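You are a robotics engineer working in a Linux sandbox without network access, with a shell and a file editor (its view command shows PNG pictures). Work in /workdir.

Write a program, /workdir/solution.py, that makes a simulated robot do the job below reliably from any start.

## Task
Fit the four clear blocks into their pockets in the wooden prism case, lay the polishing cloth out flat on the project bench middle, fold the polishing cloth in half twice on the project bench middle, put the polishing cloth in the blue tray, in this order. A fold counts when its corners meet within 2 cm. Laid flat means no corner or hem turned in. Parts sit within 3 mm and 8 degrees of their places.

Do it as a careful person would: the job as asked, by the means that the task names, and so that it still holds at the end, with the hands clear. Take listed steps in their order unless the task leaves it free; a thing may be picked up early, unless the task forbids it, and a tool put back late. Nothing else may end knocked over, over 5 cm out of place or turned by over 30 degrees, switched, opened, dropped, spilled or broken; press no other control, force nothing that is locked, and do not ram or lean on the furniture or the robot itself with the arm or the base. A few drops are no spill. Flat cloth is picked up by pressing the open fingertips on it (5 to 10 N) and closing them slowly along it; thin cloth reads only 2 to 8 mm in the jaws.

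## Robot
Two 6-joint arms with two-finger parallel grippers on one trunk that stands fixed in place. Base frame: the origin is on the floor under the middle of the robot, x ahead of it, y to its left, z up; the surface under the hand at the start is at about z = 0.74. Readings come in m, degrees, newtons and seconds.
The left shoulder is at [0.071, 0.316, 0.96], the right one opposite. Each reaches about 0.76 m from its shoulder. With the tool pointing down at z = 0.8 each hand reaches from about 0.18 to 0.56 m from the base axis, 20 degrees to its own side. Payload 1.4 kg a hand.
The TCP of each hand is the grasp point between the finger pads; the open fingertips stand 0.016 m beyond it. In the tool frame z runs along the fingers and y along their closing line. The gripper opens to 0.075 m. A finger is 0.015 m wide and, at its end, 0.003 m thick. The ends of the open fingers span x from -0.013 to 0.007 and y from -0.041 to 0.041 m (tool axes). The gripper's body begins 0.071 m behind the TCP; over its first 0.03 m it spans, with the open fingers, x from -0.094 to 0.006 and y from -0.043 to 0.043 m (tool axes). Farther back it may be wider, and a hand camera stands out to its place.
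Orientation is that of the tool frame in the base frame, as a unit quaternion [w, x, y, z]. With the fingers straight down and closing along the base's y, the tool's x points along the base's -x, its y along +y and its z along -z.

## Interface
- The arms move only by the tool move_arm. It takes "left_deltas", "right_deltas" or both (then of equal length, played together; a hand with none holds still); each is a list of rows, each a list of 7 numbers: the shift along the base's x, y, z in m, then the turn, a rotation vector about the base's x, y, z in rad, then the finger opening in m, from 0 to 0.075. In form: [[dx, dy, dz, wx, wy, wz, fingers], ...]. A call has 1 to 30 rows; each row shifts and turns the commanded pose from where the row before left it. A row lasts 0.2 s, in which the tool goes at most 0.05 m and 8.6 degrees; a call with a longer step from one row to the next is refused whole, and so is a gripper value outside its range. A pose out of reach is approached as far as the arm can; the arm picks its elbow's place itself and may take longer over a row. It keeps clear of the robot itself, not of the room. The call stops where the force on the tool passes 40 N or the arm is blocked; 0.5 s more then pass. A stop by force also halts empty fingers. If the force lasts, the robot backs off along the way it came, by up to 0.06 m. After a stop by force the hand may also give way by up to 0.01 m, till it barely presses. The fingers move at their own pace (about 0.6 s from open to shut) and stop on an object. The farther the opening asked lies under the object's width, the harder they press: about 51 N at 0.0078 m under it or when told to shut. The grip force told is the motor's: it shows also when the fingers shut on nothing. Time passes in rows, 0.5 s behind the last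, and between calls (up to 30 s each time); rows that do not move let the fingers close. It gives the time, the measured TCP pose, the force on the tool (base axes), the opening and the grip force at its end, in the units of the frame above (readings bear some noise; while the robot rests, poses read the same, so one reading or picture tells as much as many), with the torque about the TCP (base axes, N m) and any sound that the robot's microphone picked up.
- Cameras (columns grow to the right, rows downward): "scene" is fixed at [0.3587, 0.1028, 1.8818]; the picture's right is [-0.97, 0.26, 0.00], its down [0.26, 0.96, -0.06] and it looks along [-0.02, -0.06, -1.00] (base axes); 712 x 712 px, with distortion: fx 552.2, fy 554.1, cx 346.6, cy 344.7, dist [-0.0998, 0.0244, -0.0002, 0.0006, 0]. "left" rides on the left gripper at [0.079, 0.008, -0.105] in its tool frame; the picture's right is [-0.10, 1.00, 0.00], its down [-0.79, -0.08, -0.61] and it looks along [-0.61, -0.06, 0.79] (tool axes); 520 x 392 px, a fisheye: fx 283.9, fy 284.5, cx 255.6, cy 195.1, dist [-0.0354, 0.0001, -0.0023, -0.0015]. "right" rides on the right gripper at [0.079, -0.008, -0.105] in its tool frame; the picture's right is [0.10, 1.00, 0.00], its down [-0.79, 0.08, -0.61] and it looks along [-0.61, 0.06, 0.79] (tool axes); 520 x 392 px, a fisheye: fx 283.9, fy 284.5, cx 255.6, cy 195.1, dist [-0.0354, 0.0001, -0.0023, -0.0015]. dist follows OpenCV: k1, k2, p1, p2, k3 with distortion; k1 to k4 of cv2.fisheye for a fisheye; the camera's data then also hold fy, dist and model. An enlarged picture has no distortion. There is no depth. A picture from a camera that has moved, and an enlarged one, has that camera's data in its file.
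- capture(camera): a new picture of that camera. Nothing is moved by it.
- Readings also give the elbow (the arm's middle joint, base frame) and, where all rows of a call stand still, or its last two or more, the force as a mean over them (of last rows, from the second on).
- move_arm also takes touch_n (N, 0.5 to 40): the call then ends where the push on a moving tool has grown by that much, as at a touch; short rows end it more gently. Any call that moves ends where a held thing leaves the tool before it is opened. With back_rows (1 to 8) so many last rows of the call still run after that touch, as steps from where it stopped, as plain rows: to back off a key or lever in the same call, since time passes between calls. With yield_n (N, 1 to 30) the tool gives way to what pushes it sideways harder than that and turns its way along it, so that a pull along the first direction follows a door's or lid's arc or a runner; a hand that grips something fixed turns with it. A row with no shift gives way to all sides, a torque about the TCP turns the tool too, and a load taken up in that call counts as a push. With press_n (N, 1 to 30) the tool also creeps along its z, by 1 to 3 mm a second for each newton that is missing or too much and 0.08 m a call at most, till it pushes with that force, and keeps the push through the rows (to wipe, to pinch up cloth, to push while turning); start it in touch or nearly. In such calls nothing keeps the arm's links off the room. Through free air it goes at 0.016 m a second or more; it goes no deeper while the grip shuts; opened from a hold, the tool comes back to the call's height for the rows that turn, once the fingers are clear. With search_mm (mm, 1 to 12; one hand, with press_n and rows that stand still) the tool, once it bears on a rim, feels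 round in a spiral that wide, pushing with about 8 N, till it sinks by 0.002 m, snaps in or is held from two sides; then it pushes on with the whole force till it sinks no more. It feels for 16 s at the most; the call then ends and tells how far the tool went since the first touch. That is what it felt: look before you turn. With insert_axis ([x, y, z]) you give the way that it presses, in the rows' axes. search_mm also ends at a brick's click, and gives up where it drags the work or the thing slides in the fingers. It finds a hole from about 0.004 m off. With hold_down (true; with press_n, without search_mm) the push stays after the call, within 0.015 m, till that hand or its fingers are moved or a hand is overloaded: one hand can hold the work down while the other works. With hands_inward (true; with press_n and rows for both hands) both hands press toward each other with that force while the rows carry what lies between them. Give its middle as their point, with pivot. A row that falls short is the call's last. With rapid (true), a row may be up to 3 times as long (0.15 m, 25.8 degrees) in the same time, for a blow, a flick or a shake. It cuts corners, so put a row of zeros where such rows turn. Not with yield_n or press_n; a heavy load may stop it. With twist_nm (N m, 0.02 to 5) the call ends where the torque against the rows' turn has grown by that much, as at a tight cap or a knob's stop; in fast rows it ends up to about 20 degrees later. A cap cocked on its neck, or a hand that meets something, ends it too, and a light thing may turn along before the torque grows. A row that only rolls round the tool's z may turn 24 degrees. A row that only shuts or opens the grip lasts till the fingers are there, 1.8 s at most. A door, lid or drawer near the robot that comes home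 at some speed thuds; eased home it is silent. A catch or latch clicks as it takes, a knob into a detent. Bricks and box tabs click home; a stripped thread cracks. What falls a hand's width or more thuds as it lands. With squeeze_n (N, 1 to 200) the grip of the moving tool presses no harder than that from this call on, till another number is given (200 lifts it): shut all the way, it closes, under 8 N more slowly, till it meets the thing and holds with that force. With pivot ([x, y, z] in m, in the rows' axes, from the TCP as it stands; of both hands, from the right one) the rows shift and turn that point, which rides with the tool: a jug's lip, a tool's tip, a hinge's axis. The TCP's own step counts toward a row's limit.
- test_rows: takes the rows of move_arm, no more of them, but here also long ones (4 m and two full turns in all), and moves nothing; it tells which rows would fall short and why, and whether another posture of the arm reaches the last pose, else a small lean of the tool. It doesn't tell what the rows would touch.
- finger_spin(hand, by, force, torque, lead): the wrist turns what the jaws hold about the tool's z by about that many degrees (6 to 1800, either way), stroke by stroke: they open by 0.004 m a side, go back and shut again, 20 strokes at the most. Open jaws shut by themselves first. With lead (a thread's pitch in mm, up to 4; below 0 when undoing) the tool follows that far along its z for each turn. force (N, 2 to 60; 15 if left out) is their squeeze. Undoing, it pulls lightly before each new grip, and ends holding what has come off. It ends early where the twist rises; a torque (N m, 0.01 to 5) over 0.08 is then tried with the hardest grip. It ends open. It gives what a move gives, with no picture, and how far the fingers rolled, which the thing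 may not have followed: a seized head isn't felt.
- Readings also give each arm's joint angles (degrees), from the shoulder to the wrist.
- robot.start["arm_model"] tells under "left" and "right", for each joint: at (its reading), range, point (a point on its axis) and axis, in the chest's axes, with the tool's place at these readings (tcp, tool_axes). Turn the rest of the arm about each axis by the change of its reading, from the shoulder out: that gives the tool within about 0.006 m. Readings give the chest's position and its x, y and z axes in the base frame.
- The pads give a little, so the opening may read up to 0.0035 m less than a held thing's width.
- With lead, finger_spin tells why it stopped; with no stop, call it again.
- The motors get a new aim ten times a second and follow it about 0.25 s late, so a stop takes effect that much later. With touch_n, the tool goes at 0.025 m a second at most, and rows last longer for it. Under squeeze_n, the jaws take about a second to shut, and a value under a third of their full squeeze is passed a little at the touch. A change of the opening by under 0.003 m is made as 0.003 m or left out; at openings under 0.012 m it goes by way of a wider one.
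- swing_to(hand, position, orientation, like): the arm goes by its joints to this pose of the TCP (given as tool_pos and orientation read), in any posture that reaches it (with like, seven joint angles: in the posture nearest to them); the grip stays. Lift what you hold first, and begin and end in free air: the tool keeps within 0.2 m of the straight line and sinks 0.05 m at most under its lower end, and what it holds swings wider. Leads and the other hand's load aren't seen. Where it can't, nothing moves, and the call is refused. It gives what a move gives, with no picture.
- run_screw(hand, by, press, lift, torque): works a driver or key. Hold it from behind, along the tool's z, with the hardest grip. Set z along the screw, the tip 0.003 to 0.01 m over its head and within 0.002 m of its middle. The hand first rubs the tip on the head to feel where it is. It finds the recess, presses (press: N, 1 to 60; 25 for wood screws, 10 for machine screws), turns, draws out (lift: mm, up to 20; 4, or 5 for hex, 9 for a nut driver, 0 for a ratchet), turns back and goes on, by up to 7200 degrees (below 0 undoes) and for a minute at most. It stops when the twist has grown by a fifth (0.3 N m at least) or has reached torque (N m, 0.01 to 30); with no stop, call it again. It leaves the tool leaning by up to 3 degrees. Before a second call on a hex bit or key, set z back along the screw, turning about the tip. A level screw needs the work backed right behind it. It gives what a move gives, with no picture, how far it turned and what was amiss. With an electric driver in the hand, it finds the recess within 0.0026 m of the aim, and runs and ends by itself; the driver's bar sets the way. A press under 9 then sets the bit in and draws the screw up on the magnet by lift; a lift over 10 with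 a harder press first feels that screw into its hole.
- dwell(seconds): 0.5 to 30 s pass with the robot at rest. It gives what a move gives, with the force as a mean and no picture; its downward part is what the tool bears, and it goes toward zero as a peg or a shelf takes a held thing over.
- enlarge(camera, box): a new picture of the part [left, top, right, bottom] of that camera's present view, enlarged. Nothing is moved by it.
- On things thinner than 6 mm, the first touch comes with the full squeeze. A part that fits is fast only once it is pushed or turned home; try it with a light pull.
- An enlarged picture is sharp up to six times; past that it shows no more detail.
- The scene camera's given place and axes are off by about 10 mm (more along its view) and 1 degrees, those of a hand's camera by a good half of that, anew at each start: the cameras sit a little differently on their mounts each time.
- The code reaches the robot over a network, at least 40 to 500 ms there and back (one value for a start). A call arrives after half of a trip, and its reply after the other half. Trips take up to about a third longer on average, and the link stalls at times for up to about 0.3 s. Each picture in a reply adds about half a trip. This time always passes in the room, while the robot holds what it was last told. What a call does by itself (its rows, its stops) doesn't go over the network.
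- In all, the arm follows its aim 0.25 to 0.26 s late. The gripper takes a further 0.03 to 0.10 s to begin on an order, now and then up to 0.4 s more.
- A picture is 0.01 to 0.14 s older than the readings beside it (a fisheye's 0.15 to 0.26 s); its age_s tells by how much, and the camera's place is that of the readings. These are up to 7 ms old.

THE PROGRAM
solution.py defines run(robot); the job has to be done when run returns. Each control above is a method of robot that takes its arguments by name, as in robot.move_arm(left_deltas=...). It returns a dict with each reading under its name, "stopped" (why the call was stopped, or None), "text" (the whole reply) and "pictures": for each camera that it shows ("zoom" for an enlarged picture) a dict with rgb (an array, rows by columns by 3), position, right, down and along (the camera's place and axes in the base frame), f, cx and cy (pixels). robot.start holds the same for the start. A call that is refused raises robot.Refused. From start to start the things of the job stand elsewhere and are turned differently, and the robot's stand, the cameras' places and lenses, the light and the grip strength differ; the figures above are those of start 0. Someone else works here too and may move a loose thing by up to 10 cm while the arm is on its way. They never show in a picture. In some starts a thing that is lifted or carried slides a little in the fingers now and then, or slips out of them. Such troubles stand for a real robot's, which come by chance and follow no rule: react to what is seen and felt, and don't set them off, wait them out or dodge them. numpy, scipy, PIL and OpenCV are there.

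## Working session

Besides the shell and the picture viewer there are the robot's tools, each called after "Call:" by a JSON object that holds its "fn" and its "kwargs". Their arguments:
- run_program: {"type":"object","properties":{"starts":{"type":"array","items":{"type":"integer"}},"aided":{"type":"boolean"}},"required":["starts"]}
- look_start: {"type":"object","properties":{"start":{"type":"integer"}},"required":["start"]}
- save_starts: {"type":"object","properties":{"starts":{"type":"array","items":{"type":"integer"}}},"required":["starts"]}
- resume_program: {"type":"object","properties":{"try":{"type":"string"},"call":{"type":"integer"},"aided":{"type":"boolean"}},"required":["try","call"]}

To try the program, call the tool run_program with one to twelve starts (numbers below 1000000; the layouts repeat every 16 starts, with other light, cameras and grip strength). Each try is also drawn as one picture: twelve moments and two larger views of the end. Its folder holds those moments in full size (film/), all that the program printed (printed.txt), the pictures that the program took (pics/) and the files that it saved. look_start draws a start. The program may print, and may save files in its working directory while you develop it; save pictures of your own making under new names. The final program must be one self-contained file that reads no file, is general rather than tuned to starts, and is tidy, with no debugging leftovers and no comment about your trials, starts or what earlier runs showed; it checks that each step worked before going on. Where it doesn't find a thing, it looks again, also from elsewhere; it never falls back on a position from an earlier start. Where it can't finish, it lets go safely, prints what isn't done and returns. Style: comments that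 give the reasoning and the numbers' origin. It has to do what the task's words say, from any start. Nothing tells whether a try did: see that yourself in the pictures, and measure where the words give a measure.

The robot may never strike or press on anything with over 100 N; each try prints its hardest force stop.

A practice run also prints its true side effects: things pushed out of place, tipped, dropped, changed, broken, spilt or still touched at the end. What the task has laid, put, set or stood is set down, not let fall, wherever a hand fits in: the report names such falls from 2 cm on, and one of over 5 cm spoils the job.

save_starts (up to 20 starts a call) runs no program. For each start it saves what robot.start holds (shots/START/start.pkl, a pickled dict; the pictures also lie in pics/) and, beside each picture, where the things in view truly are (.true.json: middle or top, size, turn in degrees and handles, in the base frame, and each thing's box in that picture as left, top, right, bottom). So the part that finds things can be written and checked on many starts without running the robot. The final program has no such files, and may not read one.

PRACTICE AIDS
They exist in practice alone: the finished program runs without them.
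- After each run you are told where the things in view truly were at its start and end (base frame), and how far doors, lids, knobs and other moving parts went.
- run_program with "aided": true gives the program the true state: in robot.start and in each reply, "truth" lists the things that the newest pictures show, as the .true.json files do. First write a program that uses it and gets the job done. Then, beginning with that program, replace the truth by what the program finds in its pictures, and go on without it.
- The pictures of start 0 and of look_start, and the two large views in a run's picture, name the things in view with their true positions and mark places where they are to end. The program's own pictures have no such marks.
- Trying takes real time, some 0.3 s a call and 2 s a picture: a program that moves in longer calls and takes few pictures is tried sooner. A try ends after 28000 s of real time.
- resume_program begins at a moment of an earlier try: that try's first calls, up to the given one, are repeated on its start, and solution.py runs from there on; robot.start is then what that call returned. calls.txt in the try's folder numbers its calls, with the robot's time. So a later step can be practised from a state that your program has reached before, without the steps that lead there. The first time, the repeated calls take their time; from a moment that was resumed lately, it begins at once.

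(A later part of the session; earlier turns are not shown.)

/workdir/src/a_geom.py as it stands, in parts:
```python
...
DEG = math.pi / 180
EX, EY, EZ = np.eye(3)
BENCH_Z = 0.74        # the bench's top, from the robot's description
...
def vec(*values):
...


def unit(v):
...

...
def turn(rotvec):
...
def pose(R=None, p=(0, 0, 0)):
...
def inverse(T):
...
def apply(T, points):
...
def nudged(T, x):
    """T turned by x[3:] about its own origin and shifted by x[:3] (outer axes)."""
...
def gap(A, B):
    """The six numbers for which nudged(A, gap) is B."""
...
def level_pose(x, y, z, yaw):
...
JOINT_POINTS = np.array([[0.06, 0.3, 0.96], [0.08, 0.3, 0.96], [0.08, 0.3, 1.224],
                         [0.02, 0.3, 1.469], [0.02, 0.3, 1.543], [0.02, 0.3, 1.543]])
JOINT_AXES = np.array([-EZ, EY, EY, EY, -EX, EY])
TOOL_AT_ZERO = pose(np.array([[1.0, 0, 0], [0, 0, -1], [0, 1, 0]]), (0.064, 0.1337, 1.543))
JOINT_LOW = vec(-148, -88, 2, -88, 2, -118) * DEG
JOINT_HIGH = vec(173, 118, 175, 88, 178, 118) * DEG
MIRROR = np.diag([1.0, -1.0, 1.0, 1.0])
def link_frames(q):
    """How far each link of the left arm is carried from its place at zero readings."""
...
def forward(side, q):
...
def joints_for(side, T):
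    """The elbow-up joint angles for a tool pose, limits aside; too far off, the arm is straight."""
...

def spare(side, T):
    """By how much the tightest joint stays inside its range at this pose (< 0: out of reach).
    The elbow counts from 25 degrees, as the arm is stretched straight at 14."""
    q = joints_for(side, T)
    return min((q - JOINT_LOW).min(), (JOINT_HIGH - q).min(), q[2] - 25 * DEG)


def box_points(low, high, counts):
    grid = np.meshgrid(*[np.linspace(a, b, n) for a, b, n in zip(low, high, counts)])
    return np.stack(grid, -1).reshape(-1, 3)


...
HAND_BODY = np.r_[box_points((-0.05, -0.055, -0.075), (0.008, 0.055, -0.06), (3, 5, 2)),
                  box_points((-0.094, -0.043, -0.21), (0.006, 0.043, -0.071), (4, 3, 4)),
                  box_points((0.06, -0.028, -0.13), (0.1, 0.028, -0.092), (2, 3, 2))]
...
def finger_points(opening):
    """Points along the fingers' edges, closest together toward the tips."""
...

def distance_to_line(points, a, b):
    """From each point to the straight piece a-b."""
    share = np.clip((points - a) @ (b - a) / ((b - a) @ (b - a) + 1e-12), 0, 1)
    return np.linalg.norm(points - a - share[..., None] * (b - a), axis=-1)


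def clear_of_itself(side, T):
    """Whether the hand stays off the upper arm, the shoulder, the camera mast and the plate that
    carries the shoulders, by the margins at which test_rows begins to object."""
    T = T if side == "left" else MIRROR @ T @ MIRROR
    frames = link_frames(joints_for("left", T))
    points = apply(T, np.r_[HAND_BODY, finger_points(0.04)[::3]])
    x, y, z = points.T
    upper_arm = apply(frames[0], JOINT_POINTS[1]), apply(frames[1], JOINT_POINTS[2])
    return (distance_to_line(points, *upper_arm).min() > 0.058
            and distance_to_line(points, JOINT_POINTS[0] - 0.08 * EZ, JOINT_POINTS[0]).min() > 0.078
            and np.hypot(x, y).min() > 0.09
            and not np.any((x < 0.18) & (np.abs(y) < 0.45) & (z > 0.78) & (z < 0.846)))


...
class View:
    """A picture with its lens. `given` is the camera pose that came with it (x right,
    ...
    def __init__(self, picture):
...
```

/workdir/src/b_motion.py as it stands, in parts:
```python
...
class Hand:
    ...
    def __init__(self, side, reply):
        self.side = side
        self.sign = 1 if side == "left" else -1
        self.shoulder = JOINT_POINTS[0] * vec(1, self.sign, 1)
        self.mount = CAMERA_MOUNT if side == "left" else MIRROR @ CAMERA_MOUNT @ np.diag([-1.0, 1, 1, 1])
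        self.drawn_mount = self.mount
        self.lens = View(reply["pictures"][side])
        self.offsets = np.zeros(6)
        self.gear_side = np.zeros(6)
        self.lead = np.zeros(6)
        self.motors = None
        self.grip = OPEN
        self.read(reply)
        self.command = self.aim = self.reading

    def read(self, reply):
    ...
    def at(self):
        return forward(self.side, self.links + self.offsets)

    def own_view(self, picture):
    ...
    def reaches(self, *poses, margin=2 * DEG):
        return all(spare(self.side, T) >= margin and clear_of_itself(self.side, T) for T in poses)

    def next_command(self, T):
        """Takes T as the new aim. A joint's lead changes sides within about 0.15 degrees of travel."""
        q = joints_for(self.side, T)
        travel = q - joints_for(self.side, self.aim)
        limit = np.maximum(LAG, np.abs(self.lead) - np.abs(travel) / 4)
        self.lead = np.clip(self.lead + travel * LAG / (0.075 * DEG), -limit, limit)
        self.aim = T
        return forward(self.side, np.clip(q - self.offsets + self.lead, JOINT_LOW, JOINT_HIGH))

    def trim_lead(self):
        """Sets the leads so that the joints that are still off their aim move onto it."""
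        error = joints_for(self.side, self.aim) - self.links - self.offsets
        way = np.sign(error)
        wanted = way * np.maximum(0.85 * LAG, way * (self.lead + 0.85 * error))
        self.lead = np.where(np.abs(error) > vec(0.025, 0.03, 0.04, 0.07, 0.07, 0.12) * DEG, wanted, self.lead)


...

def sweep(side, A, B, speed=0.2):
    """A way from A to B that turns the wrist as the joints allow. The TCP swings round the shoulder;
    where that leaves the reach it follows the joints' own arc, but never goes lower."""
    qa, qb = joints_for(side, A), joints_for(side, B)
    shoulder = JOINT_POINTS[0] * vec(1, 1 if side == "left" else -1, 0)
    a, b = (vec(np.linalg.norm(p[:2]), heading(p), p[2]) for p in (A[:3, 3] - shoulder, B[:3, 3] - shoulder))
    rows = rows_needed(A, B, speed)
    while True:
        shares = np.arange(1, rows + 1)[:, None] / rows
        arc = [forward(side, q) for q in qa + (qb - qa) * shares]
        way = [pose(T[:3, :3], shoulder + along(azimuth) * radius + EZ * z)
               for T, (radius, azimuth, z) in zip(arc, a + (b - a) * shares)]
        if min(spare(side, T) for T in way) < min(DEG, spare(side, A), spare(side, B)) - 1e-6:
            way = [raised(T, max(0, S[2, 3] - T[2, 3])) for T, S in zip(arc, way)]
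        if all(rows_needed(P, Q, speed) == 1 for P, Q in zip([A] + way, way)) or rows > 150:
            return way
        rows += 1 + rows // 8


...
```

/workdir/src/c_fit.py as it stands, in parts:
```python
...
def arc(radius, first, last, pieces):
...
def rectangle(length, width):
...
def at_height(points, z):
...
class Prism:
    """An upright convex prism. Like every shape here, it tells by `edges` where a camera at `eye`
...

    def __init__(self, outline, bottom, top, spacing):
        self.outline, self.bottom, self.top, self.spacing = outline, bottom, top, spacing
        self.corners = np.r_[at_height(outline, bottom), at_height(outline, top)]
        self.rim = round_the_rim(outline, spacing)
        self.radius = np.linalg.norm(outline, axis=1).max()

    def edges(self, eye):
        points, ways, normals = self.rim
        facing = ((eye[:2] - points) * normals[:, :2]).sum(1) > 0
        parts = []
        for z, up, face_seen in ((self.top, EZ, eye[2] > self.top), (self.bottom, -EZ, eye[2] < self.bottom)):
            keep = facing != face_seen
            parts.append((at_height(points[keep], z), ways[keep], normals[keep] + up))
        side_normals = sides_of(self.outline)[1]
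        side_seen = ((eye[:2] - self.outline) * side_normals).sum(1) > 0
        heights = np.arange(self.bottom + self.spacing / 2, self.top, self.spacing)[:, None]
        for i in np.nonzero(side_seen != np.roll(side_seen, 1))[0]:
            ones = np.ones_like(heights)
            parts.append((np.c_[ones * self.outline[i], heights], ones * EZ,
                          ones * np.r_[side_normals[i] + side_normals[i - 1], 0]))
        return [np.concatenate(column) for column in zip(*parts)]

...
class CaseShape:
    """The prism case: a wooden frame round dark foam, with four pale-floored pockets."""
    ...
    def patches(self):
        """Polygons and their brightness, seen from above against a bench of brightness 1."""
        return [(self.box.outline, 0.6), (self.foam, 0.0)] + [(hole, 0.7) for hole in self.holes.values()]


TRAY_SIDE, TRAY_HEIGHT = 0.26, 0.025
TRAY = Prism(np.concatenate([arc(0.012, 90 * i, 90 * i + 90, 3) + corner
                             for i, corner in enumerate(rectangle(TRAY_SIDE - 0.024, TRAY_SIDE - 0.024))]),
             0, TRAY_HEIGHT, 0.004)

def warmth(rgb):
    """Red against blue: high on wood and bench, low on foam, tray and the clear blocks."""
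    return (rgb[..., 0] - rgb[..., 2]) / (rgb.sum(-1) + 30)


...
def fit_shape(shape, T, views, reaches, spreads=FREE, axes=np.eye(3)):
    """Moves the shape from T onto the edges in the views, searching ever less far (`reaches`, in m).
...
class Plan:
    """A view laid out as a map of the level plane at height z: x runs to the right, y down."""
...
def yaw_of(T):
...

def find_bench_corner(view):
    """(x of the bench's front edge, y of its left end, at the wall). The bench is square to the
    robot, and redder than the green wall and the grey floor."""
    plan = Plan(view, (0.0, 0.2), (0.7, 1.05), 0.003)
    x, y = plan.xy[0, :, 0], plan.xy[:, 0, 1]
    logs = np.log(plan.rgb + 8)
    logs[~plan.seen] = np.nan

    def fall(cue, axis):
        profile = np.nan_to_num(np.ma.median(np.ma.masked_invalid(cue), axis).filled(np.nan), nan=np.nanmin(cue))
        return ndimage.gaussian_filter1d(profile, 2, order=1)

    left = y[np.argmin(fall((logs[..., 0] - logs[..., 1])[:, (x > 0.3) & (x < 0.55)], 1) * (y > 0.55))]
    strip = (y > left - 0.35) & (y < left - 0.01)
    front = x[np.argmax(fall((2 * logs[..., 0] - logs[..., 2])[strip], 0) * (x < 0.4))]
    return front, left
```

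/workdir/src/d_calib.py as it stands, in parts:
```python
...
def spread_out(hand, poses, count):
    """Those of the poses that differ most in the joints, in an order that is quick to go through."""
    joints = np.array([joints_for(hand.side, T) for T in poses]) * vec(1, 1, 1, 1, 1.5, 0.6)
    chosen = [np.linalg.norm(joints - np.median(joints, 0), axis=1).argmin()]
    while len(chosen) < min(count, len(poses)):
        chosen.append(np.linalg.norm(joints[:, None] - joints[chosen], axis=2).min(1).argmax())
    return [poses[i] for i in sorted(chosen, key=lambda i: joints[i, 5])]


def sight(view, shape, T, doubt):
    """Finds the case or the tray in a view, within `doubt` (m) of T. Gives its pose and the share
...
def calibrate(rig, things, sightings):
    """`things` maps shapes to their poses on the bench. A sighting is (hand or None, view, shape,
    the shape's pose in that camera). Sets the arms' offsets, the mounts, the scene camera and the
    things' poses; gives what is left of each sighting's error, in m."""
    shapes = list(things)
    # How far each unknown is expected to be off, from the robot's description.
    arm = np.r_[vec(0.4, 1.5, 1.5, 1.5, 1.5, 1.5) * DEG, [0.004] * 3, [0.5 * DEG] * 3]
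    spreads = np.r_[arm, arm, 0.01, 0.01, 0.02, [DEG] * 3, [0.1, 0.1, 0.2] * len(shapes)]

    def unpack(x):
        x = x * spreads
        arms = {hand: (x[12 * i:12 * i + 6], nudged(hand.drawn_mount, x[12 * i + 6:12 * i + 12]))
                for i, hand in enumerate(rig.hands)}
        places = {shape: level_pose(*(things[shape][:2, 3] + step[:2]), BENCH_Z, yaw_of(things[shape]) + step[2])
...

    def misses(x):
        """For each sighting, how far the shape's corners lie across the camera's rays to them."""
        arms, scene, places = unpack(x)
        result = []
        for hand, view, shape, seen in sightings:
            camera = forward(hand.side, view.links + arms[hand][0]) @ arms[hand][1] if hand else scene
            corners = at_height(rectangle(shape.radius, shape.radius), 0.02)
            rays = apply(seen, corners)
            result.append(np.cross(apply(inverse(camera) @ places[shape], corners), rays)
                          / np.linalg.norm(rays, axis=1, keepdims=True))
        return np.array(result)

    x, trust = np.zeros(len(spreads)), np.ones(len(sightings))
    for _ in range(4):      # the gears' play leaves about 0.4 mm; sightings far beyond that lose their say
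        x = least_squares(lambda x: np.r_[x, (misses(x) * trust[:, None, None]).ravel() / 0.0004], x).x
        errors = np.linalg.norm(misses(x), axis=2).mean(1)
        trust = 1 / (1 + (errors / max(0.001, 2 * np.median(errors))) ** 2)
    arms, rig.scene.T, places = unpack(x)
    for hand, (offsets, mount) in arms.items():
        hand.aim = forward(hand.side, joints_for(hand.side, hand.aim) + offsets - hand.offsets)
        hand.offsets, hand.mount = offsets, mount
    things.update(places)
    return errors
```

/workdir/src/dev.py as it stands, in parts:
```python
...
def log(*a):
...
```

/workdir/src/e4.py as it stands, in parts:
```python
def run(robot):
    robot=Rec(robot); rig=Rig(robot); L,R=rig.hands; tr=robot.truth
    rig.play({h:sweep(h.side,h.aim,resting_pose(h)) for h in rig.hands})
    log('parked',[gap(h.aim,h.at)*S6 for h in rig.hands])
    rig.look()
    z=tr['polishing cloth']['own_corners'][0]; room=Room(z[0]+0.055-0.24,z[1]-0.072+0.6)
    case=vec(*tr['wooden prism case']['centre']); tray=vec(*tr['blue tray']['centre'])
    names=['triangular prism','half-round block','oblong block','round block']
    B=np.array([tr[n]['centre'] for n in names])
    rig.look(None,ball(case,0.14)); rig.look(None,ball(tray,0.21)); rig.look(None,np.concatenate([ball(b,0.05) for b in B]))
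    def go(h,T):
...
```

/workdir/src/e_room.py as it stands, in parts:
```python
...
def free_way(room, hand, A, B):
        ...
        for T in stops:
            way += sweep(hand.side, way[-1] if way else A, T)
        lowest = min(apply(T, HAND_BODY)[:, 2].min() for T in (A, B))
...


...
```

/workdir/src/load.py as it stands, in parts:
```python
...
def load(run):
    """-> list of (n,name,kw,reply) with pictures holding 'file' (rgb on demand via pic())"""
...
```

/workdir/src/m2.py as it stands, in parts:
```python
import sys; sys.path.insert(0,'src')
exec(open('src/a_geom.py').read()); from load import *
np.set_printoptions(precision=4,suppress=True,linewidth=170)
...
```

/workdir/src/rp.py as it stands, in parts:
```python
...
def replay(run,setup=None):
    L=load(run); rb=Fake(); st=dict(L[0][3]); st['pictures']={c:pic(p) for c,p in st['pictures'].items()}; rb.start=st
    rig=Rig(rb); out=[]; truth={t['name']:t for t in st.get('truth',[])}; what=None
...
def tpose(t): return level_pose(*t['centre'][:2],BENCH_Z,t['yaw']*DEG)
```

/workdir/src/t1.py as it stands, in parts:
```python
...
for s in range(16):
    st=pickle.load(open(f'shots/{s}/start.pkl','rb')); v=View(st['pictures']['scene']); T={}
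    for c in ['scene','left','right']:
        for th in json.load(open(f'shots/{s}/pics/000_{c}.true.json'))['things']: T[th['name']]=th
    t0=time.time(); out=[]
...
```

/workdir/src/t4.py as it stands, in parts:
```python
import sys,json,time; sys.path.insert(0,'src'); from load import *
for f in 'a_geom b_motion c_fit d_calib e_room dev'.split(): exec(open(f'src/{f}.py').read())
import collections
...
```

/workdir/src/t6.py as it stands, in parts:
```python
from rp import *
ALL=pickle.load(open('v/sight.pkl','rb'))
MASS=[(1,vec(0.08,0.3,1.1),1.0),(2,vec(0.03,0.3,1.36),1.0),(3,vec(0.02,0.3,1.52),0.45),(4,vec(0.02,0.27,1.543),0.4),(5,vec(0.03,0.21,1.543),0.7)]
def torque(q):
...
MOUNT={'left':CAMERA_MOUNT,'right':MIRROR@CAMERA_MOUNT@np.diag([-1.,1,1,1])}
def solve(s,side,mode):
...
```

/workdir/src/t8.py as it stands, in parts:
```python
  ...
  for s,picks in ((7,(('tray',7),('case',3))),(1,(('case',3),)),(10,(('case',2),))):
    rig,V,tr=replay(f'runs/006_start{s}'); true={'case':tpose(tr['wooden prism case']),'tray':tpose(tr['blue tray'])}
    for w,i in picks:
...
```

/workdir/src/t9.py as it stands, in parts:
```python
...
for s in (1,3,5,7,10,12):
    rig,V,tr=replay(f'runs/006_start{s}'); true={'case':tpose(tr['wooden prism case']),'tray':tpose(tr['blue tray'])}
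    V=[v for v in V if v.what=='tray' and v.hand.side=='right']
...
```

```bash
cd /workdir; cat > src/t5.py <<'EOF'
from rp import *
CASE=CaseShape(); ALL={}
for run,s in [('006',s) for s in (1,3,5,7,10,12)]+[('005',s) for s in (1,5,10)]:
    rig,V,tr=replay(f'runs/{run}_start{s}'); true={CASE:tpose(tr['wooden prism case']),TRAY:tpose(tr['blue tray'])}; S=[]; qs=[]
    for v in V:
        if run=='005' and v.hand and v.model: v.what='case' if v.hand.side=='left' else 'tray'
        if v.what not in('case','tray'): continue
        shape=CASE if v.what=='case' else TRAY
        T,q=sight(v,shape,true[shape],0.06); qs.append(f"{q:.2f}")
        if q>0.6: S.append((v.hand and v.hand.side,getattr(v,'links',None),v.what,inverse(v.T)@T))
    print(s,min(qs),len(S))
    if s in ALL: ALL[s][0].extend(S)
    else: ALL[s]=(S,{'case':true[CASE],'tray':true[TRAY]},rig.scene.given)
pickle.dump(ALL,open('v/sight.pkl','wb'))
EOF
python3 src/t5.py | tr '\n' ';'; cat > src/t10.py <<'EOF'
exec(open('src/t6.py').read().split('def solve')[0])
# linearised model comparison: per-start parameters, marginal likelihood
def fk(side,q,E):
    T=np.eye(4)
    for i,(a,p,ax) in enumerate(zip(q,JOINT_POINTS,JOINT_AXES)):
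        R=turn(ax*a); D=pose(turn(E[i,3:]),p+E[i,:3])@pose(None,-p); T=T@D@pose(R,p-R@p)
    T=T@TOOL_AT_ZERO; return T if side=='left' else MIRROR@T@MIRROR
N=dict(off=6,mount=6,tgt=6,E=36,g=6,sin=6,cos=6,play=6,sc=2,z=2); IX={}; k=0
for n,c in N.items(): IX[n]=np.arange(k,k+c); k+=c
def lin(s,side):
    S,true,_=ALL[s]; S=[x for x in S if x[0]==side]; tq=[torque(x[1]) for x in S]
    def mis(x):
        g=lambda n:x[IX[n]]; out=[]
        for (_,q,w,seen),t in zip(S,tq):
            k=0 if w=='case' else 1; P=true[w]; d=g('tgt')[3*k:3*k+3]; P=level_pose(P[0,3]+d[0],P[1,3]+d[1],BENCH_Z+g('z')[k],yaw_of(P)+d[2])
            cam=fk(side,q+g('off')+g('g')*t+g('sin')*np.sin(q)+g('cos')*np.cos(q),g('E').reshape(6,6))@nudged(MOUNT[side],g('mount'))
            seen=seen.copy(); seen[:3,3]*=1+g('sc')[k]
            e=gap(seen,inverse(cam)@P); d=unit(seen[:3,3]); a=unit(np.cross(d,EY)); B=np.array([a,np.cross(d,a),d])
            out.append(np.r_[B@e[:3]/vec(0.0004,0.0004,0.0006),B@e[3:]/(vec(0.25,0.25,0.12)*DEG)])
        return np.concatenate(out)
    x=np.zeros(k); use=np.r_[IX['off'],IX['mount']]
    def f(y): x[use]=y; return np.r_[mis(x),y/0.01]
    x[use]=least_squares(f,np.zeros(12),max_nfev=5).x; r=mis(x); J=np.array([(mis(x+np.eye(k)[i]*1e-6)-r)/1e-6 for i in range(k)]).T
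    return r-J@x,J
LIN={(s,side):lin(s,side) for s in ALL for side in('left','right')}
pickle.dump((LIN,IX,k),open('v/lin.pkl','wb'))
EOF
python3 src/t10.py; cat > src/t11.py <<'EOF'
import pickle,numpy as np
np.set_printoptions(precision=2,suppress=True,linewidth=170)
LIN,IX,k=pickle.load(open('v/lin.pkl','rb')); DEG=np.pi/180
def base():
    sp=np.zeros(k); sp[IX['off']]=np.array([.6,1,1,2,2,2])*DEG; sp[IX['mount']]=[.003]*3+[.5*DEG]*3; sp[IX['tgt']]=[.0003,.0003,.3*DEG]*2; return sp
def ev(sp,gl=None):
    tot=0;chi=0;n=0; H=0;b=0
    for r,J in LIN.values():
        C=np.eye(len(r))+(J*sp**2)@J.T; Ci=np.linalg.inv(C); c=r@Ci@r; tot+=c+np.linalg.slogdet(C)[1]; chi+=c; n+=len(r)
        if gl is not None: G=J*gl; H=H+G.T@Ci@G; b=b+G.T@Ci@r
    if gl is not None:
        H=H+np.eye(k); x=np.linalg.solve(H,b); return tot-b@x+np.linalg.slogdet(H)[1],(chi-b@x)/n,-x*gl
    return tot,chi/n
E=IX['E'].reshape(6,6); names={}
for n,ix in IX.items():
    for j,i in enumerate(ix): names[i]=f'{n}{j}' if n!='E' else f'E{j//6+1}'+'xyzabc'[j%6]
scale=np.full(k,0.5*DEG); scale[E[:,:3]]=0.003; scale[IX['g']]=0.2*DEG; scale[IX['sc']]=0.01; scale[IX['z']]=0.002; scale[IX['play']]=0
if __name__=='__main__':
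  sp=base(); gl=np.zeros(k); print(ev(sp))
  for it in range(10):
    R=[]
    for i in range(18,k):
        if scale[i]==0: continue
        if sp[i]==0: s=sp.copy(); s[i]=scale[i]; R.append((ev(s,gl)[:2],i,'start'))
        if gl[i]==0: g=gl.copy(); g[i]=2*scale[i]; R.append((ev(sp,g)[:2],i,'global'))
    R.sort(); print([(names[i],m,round(e[0])) for e,i,m in R[:4]],round(R[0][0][1],2)); _,i,m=R[0]
    if m=='start': sp[i]=scale[i]
    else: gl[i]=2*scale[i]
  x=ev(sp,gl)[2]; print({names[i]:round(x[i]*1e3,2) for i in np.nonzero(gl)[0]})
EOF
python3 src/t11.py
```

```text
1 0.67 16;3 0.78 16;5 0.77 16;7 0.77 16;10 0.62 16;12 0.69 16;1 0.86 20;5 0.79 20;10 0.77 20;(np.float64(8912.233263506685), np.float64(8.581122871143002))
[('E1x', 'start', 4948), ('E1b', 'start', 5864), ('sin0', 'start', 6314), ('E1b', 'global', 7053)] 4.3
[('E1b', 'start', 3720), ('E1b', 'global', 3826), ('E2x', 'start', 4378), ('E2x', 'global', 4409)] 2.95
[('sc1', 'start', 3238), ('sc1', 'global', 3302), ('E1y', 'start', 3368), ('sc0', 'start', 3401)] 2.39
[('E1y', 'start', 3008), ('E1a', 'start', 3055), ('z1', 'start', 3070), ('g3', 'start', 3148)] 2.11
[('g3', 'start', 2912), ('z1', 'start', 2929), ('cos2', 'start', 2935), ('g2', 'start', 2939)] 1.99
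[('z1', 'start', 2859), ('E2x', 'start', 2862), ('E1b', 'global', 2865), ('sin0', 'start', 2874)] 1.91
[('E2x', 'start', 2802), ('E2x', 'global', 2812), ('sin0', 'start', 2814), ('sin0', 'global', 2816)] 1.82
[('E1b', 'global', 2767), ('sc1', 'global', 2785), ('E5z', 'start', 2785), ('E2a', 'start', 2786)] 1.78
[('sc1', 'global', 2750), ('E5z', 'start', 2751), ('E2a', 'start', 2754), ('E2b', 'global', 2757)] 1.76
[('E5z', 'start', 2733), ('E2a', 'start', 2737), ('E2b', 'global', 2740), ('E3c', 'global', 2741)] 1.72
{'E1b': np.float64(-16.22), 'sc1': np.float64(-13.99)}
```

```bash
cd /workdir; cat > src/t12.py <<'EOF'
exec(open('src/t11.py').read().split("if __name__")[0])
sp=base(); sp[E[0]]=[.008,.008,.004,1*DEG,1.5*DEG,0]; sp[IX['sc'][1]]=0.02
for key,(r,J) in LIN.items():
    G=J*sp; H=np.linalg.inv(G.T@G+np.eye(k)); x=-H@G.T@r*sp; sd=np.sqrt(np.diag(H))*sp; u=np.array([1e3,1e3,1e3,57.3,57.3])
    print(key,x[E[0,:5]]*u,'sd',sd[E[0,:5]]*u,'sc',round(x[IX['sc'][1]]*100,1),'off',x[:6]/DEG,round(np.mean((r+J@x)**2),2))
EOF
python3 src/t12.py
```

```text
(1, 'left') [ 4.44 -1.2  -0.67  0.15 -0.85] sd [0.39 0.46 1.04 0.04 0.08] sc -1.0 off [-0.26  0.72  0.83  0.26 -0.75 -2.96] 0.59
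(1, 'right') [ 3.71  2.36 -6.13  0.15 -1.61] sd [1.07 1.43 1.09 0.1  0.12] sc -2.0 off [-0.25  0.85  0.72  0.41 -0.9   2.22] 1.66
(3, 'left') [ 6.2  -1.79 -1.73 -0.02 -0.86] sd [0.48 0.53 1.07 0.06 0.1 ] sc -1.1 off [ 0.29  0.79  0.6   0.97  0.54 -3.38] 0.56
(3, 'right') [ 9.12  0.96 -2.14 -0.14 -1.03] sd [1.28 1.62 1.66 0.14 0.17] sc -1.8 off [0.86 0.53 1.42 0.2  1.88 0.07] 1.95
(5, 'left') [-5.44 -1.63 -0.72 -0.   -0.72] sd [0.43 0.59 1.31 0.05 0.1 ] sc -0.8 off [ 0.44  0.7   0.15 -1.44  1.7   0.92] 0.57
(5, 'right') [-5.47  0.89 -2.61 -0.06 -1.15] sd [0.89 1.83 0.96 0.1  0.15] sc -0.4 off [-0.6   1.54 -0.56 -0.56 -0.55  0.57] 4.05
(7, 'left') [12.74  3.97 -4.29  0.27 -1.58] sd [0.58 0.58 1.54 0.06 0.11] sc -1.7 off [-0.69  1.68 -0.15  3.53 -2.98  1.58] 1.2
(7, 'right') [-1.16 -0.43 -1.71 -0.17 -0.95] sd [1.15 1.94 1.3  0.15 0.18] sc -4.9 off [ 0.05  0.97  0.73 -1.27  0.81  0.3 ] 3.39
(10, 'left') [-4.71  1.06  0.78  0.18 -1.07] sd [0.43 0.58 1.17 0.05 0.09] sc -1.5 off [-0.02  1.05  0.64 -1.75 -0.46  0.66] 1.72
(10, 'right') [-10.38   2.41  -1.36  -0.03  -1.11] sd [0.73 1.8  0.91 0.09 0.13] sc -1.3 off [-0.16  1.02  0.3  -2.68 -0.39  1.33] 2.16
(12, 'left') [-4.07  2.63 -2.88  0.14 -1.42] sd [0.49 0.61 1.4  0.06 0.11] sc -1.2 off [-0.87  0.75  0.94 -1.87 -2.89 -0.51] 1.12
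(12, 'right') [-6.66  0.32  0.3   0.1  -0.72] sd [1.82 2.05 2.54 0.25 0.25] sc -1.1 off [ 0.75  0.56  0.65 -2.29  1.72 -0.77] 0.72
```

```bash
cd /workdir; python3 - <<'EOF'
a=open('src/a_geom.py').read(); b=open('src/b_motion.py').read(); d=open('src/d_calib.py').read(); e=open('src/e_room.py').read(); c=open('src/c_fit.py').read()
def rep(s,old,new):
    assert old in s,old
    return s.replace(old,new)
a=rep(a,a[a.index('def spare('):a.index('def box_points')],'''def spare(q):
    """By how much the tightest joint stays inside its range (< 0: out of reach).
    The elbow counts from 25 degrees, as the arm is stretched straight at 14."""
    return min((q - JOINT_LOW).min(), (JOINT_HIGH - q).min(), q[2] - 25 * DEG)


''')
a=rep(a,'def clear_of_itself(side, T):','def clear_of_itself(q):')
a=rep(a,'''    T = T if side == "left" else MIRROR @ T @ MIRROR
    frames = link_frames(joints_for("left", T))
    points = apply(T, np.r_[HAND_BODY, finger_points(0.04)[::3]])
''','''    frames = link_frames(q)
    points = apply(frames[-1] @ TOOL_AT_ZERO, HAND_OUTLINE)
''')
a=rep(a,'def distance_to_line','''HAND_OUTLINE = np.r_[HAND_BODY, finger_points(0.04)[::3]]


def distance_to_line''')
b=rep(b,'''        self.offsets = np.zeros(6)
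''','''        self.base = np.eye(4)       # how the arm as a whole is out of place, and each joint's zero
        self.offsets = np.zeros(6)
''')
b=rep(b,'''        return forward(self.side, self.links + self.offsets)
''','''        return self.pose_at(self.links)

    def pose_at(self, q):
        return self.base @ forward(self.side, q + self.offsets)

    def joints(self, T):
        return joints_for(self.side, inverse(self.base) @ T) - self.offsets
''')
b=rep(b,'return all(spare(self.side, T) >= margin and clear_of_itself(self.side, T) for T in poses)','return all(spare(q) >= margin and clear_of_itself(q) for q in map(self.joints, poses))')
b=rep(b,'''        q = joints_for(self.side, T)
        travel = q - joints_for(self.side, self.aim)''','''        q = self.joints(T)
        travel = q - self.joints(self.aim)''')
b=rep(b,'q - self.offsets + self.lead','q + self.lead')
b=rep(b,'joints_for(self.side, self.aim) - self.links - self.offsets','self.joints(self.aim) - self.links')
b=rep(b,'def sweep(side, A, B','def sweep(hand, A, B')
b=rep(b,'''    qa, qb = joints_for(side, A), joints_for(side, B)
    shoulder = JOINT_POINTS[0] * vec(1, 1 if side == "left" else -1, 0)''','''    qa, qb = hand.joints(A), hand.joints(B)
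    shoulder = hand.shoulder * vec(1, 1, 0)''')
b=rep(b,'forward(side, q) for q in qa','hand.pose_at(q) for q in qa')
b=rep(b,'min(spare(side, T) for T in way) < min(DEG, spare(side, A), spare(side, B)) - 1e-6','min(spare(hand.joints(T)) for T in way) < min(DEG, spare(qa), spare(qb)) - 1e-6')
e=rep(e,'sweep(hand.side,','sweep(hand,')
d=rep(d,'joints_for(hand.side, T) for T in poses','hand.joints(T) for T in poses')
d=rep(d,d[d.index('    # How far each unknown'):d.index('    def misses')],'''    # How far each unknown is expected to be off: an arm's joint zeros, its camera's mount and its
    # base; the scene camera; the things. Arms of this kind lean back by 1 degree at the base and
    # sag forward by as much at the shoulder.
    arm = np.r_[vec(0.6, 0.5, 0.7, 2, 2, 2) * DEG, [0.004] * 3, [0.5 * DEG] * 3, 0.007, 0.003, 0.002, 0.2 * DEG, 0.3 * DEG]
    spreads = np.r_[arm, arm, 0.01, 0.01, 0.02, [DEG] * 3, [0.1, 0.1, 0.2] * len(shapes)]

    def unpack(x):
        x = x * spreads
        arms = {hand: (nudged(pose(None, hand.shoulder), np.r_[part[12:16], part[16] - DEG, 0]) @ pose(None, -hand.shoulder),
                       part[:6] + vec(0, 1, 0.5, 0, 0, 0) * DEG, nudged(hand.drawn_mount, part[6:12]))
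                for hand, part in zip(rig.hands, x[:34].reshape(2, 17))}
        places = {shape: level_pose(*(things[shape][:2, 3] + step[:2]), BENCH_Z, yaw_of(things[shape]) + step[2])
                  for shape, step in zip(shapes, x[40:].reshape(-1, 3))}
        return arms, nudged(rig.scene.given, x[34:40]), places

''')
d=rep(d,'''            camera = forward(hand.side, view.links + arms[hand][0]) @ arms[hand][1] if hand else scene
''','''            camera = scene
            if hand:
                base, offsets, mount = arms[hand]
                camera = base @ forward(hand.side, view.links + offsets) @ mount
''')
d=rep(d,'''    for hand, (offsets, mount) in arms.items():
        hand.aim = forward(hand.side, joints_for(hand.side, hand.aim) + offsets - hand.offsets)
        hand.offsets, hand.mount = offsets, mount
''','''    for hand in rig.hands:
        q = hand.joints(hand.aim)
        hand.base, hand.offsets, hand.mount = arms[hand]
        hand.aim = hand.pose_at(q)
''')
d=rep(d,"/ 0.0004], x).x","/ 0.0004], x, max_nfev=3).x")
d=rep(d,"for _ in range(4):      # the gears","for _ in range(3):      # the gears")
# tapered prisms
c=rep(c,'''    def __init__(self, outline, bottom, top, spacing):
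        self.outline, self.bottom, self.top, self.spacing = outline, bottom, top, spacing''','''    def __init__(self, outline, bottom, top, spacing, taper=0.0):
        self.outline, self.bottom, self.top, self.spacing, self.taper = outline, bottom, top, spacing, taper''')
c=rep(c,'''        for z, up, face_seen in ((self.top, EZ, eye[2] > self.top), (self.bottom, -EZ, eye[2] < self.bottom)):
            keep = facing != face_seen
            parts.append((at_height(points[keep], z), ways[keep], normals[keep] + up))''','''        for z, up, inset in ((self.top, EZ, 0.0), (self.bottom, -EZ, self.taper)):
            keep = facing != ((eye[2] - z) * up[2] > 0)
            parts.append((at_height(points[keep], z) - inset * normals[keep], ways[keep], normals[keep] + up))''')
c=rep(c,'''        facing = ((eye[:2] - points) * normals[:, :2]).sum(1) > 0
''','''        facing = ((eye[:2] - points) * normals[:, :2]).sum(1) > self.taper * (eye[2] - self.top) / (self.top - self.bottom)
''')
for n,s in (('a_geom',a),('b_motion',b),('d_calib',d),('e_room',e),('c_fit',c)): open(f'src/{n}.py','w').write(s)
EOF
cat > src/t9.py <<'EOF'
from rp import *
CASE=CaseShape(); DATA={}
for s in (1,3,5,7,10,12):
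    rig,V,tr=replay(f'runs/006_start{s}'); true={'case':tpose(tr['wooden prism case']),'tray':tpose(tr['blue tray'])}
    V[1].what='case'; V[2].what='tray'
    V=[v for v in V if v.what in('tray','case')]
    DATA[s]=(rig,true,[(v,sight(v,TRAY if v.what=='tray' else CASE,true[v.what],0.06)[0]) for v in V])
for side,rad,tap,top in ((0.26,0.010,0,0.025),(0.257,0.01,0.0,0.025),(0.26,0.01,0.002,0.025),(0.26,0.01,0.004,0.025),(0.258,0.01,0.002,0.025),(0.259,0.01,0.001,0.024)):
    P=Prism(np.concatenate([arc(rad,90*i,90*i+90,3)+c for i,c in enumerate(rectangle(side-2*rad,side-2*rad))]),0,top,0.004,tap); es=[];qs=[];zs=[]
    for s,(rig,true,VV) in DATA.items():
        S=[]
        for v,T in VV:
            sh=P if v.what=='tray' else CASE
            T,q=fit_shape(sh,T,[v],(0.003,0.002,0.0015),vec(0.03,0.03,0.02,0.06,0.06,0.2)); S.append((v.hand,v,sh,inverse(v.T)@T))
            if sh is P: qs.append(q)
        th={CASE:true['case'],P:true['tray']}; t0=time.time(); e=calibrate(rig,th,S); es.append([np.mean([x for x,(h,v,_,_) in zip(e,S) if h is hh]) for hh in rig.hands])
        zs.append((th[CASE][:2,3]-true['case'][:2,3])-(th[P][:2,3]-true['tray'][:2,3]))
    print(side,rad,tap,top,np.round(np.array(es)*1e3,2).T.ravel(),np.mean(qs).round(3),(np.array(zs)*1e3).round(1).T.ravel(),round(time.time()-t0,1))
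EOF
python3 src/t9.py
```

```text
0.26 0.01 0 0.025 [0.56 0.59 0.47 0.62 0.92 0.63 0.93 0.75 0.89 1.04 0.81 0.48] 0.916 [ 0.9  2.1  0.5 -0.8  1.9  2.9  1.7  2.4  2.1  6.2  5.1  1.9] 4.1
0.257 0.01 0.0 0.025 [0.44 0.44 0.35 0.51 0.84 0.57 0.85 0.73 1.16 1.   0.78 0.34] 0.914 [-0.5  1.1 -1.1 -2.8  0.1  2.6 -0.7 -0.   0.4  5.3  1.8 -0.2] 4.2
0.26 0.01 0.002 0.025 [0.48 0.48 0.43 0.54 0.78 0.55 0.87 0.79 0.78 0.98 0.75 0.44] 0.92 [-0.2  0.4 -1.4 -2.5 -0.9  2.9  0.4  0.6  1.   6.   3.   0.5] 3.2
0.26 0.01 0.004 0.025 [0.45 0.53 0.42 0.58 0.64 0.53 0.89 0.91 1.09 1.81 0.86 0.52] 0.909 [ 0.8 -0.  -1.  -1.7 -0.6  3.3  0.1  0.1  1.2  5.   3.5 -0.1] 2.8
0.258 0.01 0.002 0.025 [0.38 0.35 0.36 0.44 0.74 0.5  0.82 0.77 1.08 0.95 0.73 0.45] 0.918 [-0.4 -0.2 -2.4 -3.9 -1.5  2.8 -0.7 -1.2 -0.3  5.3  1.1 -1.1] 2.8
0.259 0.01 0.001 0.024 [0.44 0.43 0.38 0.5  0.79 0.53 0.89 0.77 0.92 0.99 0.74 0.44] 0.92 [-0.3  0.5 -1.1 -3.1 -0.5  3.   0.   0.6  0.8  5.7  2.6  0.2] 3.7
```

```bash
cd /workdir; python3 - <<'EOF'
c=open('src/c_fit.py').read()
c=c[:c.index('def find_bench_corner')]+'''def find_bench_corner(view):
    """(x of the bench's front edge, y of its left end, at the wall). The bench is square to the
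    robot, redder than the green wall, and lighter and warmer than the floor."""
    plan = Plan(view, (0.0, -0.1), (0.7, 1.1), 0.003)
    x, y = plan.xy[0, :, 0], plan.xy[:, 0, 1]
    red, green, blue = np.log(plan.rgb + 8).transpose(2, 0, 1)
    middle = plan.seen & (plan.xy[..., 0] > 0.3) & (plan.xy[..., 1] < 0.6)

    def rise(cue, depth, strip, axis):
        """The cue's slope across a strip. Things on the bench are outvoted, or cut off at its own value."""
        cue = np.clip(cue - np.median(cue[middle]), -depth, 0)
        profile = np.percentile(np.compress(strip, np.where(plan.seen, cue, -depth), axis), 70, axis)
        return ndimage.gaussian_filter1d(profile, 2, order=1)

    left = y[np.argmin(rise(red - green, 0.12, (x > 0.28) & (x < 0.6), 1) * (y > 0.55))]
    front = x[np.argmax(rise(3 * red - 2 * blue, 0.8, y < left - 0.02, 0) * (x > 0.1) * (x < 0.45))]
    return front, left
'''
c=c.replace(c[c.index('TRAY_SIDE, TRAY_HEIGHT'):c.index('def warmth')],'''TRAY_SIDE, TRAY_HEIGHT = 0.259, 0.025
TRAY = Prism(np.concatenate([arc(0.01, 90 * i, 90 * i + 90, 3) + corner
                             for i, corner in enumerate(rectangle(TRAY_SIDE - 0.02, TRAY_SIDE - 0.02))]),
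             0, TRAY_HEIGHT, 0.004, taper=0.002)


''')
c=c.replace('''        return [(self.box.outline, 0.6), (self.foam, 0.0)] + [(hole, 0.7) for hole in self.holes.values()]
''','''        return [(self.box.outline, 0.6), (self.foam, 0.0)] + [(hole, 0.7) for hole in self.holes.values()]
''')
open('src/c_fit.py','w').write(c)
EOF
cat > src/t13.py <<'EOF'
from rp import *
CASE=CaseShape(); CAL={}
for s in (0,1,3,5,7,9,10,12):
    rig,V,tr=replay(f'runs/006_start{s}'); true={CASE:tpose(tr['wooden prism case']),TRAY:tpose(tr['blue tray'])}
    V[1].what='case'; V[2].what='tray'; S=[]
    for v in V:
        if v.what in('tray','case'):
            sh=TRAY if v.what=='tray' else CASE; T,q=sight(v,sh,true[sh],0.06)
            if q>0.6: S.append((v.hand,v,sh,inverse(v.T)@T))
    th=dict(true); e=calibrate(rig,th,S); z=tr['polishing cloth']['own_corners'][0]
    V[0].T=rig.scene.T; f,l=find_bench_corner(V[0]); d=th[CASE][:2,3]-true[CASE][:2,3]
    print(s,len(S),(np.median(e)*1e3).round(2),(d*1e3).round(),((vec(f-(z[0]+0.055-0.24),l-(z[1]-0.072+0.6))-d)*1e3).round())
    CAL[s]=([(h.base,h.offsets,h.mount) for h in rig.hands],rig.scene.T,th[CASE],th[TRAY],d,f,l)
pickle.dump(CAL,open('v/cal6.pkl','wb'))
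for s in range(16):
    st=pickle.load(open(f'shots/{s}/start.pkl','rb')); v=View(st['pictures']['scene']); T={}
    for c in ['scene','left','right']:
        for th in json.load(open(f'shots/{s}/pics/000_{c}.true.json'))['things']: T[th['name']]=th
    z=T['polishing cloth']['own_corners'][0]; f,l=find_bench_corner(v); print(s,(vec(f-(z[0]+0.055-0.24),l-(z[1]-0.072+0.6))*1e3).round(),end='; ')
EOF
python3 src/t13.py
```

```text
0 13 0.71 [8. 3.] [ -0. -10.]
1 18 0.45 [-4.  2.] [  1. -10.]
3 18 0.3 [-8.  0.] [ -7. -11.]
5 18 0.42 [4. 3.] [  1. -10.]
7 18 0.57 [-6.  3.] [-0. -9.]
9 17 0.49 [-14.   6.] [  2. -10.]
10 18 0.52 [7. 2.] [  1. -12.]
12 18 0.39 [ 7. -4.] [ -0. -12.]
0 [  8. -13.]; 1 [-15.  -5.]; 2 [19. 14.]; 3 [-21.  10.]; 4 [-13.  -9.]; 5 [ 20. -22.]; 6 [  6. -28.]; 7 [-12.  33.]; 8 [ -9. -10.]; 9 [-39. -25.]; 10 [41. 26.]; 11 [-16.  -1.]; 12 [ 1. -4.]; 13 [ -2. -17.]; 14 [ 9. -5.]; 15 [ -9. -26.]; 
```

```bash
cd /workdir; cat >> src/rp.py <<'EOF'
NAMES={'triangle':'triangular prism','half-round':'half-round block','oblong':'oblong block','round':'round block'}
def replay6(s):
    C=pickle.load(open('/workdir/v/cal6.pkl','rb'))[s]
    def setup(rig):
        for h,c in zip(rig.hands,C[0]): h.base,h.offsets,h.mount=c
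        rig.scene.T=C[1]
    return replay(f'/workdir/runs/006_start{s}',setup)+(C,)
EOF
cat > src/t14.py <<'EOF'
from rp import *
rows=[]
for s in (1,7,10,12):
    rig,V,tr,C=replay6(s); ims=[]; ims2=[]
    for v in [V[3]]+[v for v in V if v.what in NAMES.values()][::2]:
        L=np.log(cv2.GaussianBlur(v.rgb.astype(np.float32),(0,0),1.5)+8); t=L[...,1]-L[...,0]
        ims.append(cv2.resize(v.rgb,(200,200),interpolation=cv2.INTER_AREA)); ims2.append(cv2.resize(cv2.applyColorMap(np.clip((t+0.3)/0.5*255,0,255).astype(np.uint8),cv2.COLORMAP_TURBO)[...,::-1],(200,200),interpolation=cv2.INTER_AREA))
    rows.append(np.hstack(ims[1:4]+ims2))
Image.fromarray(np.vstack(rows)).save('v/a.png')
EOF
python3 src/t14.py
```

```text
(no output)
```

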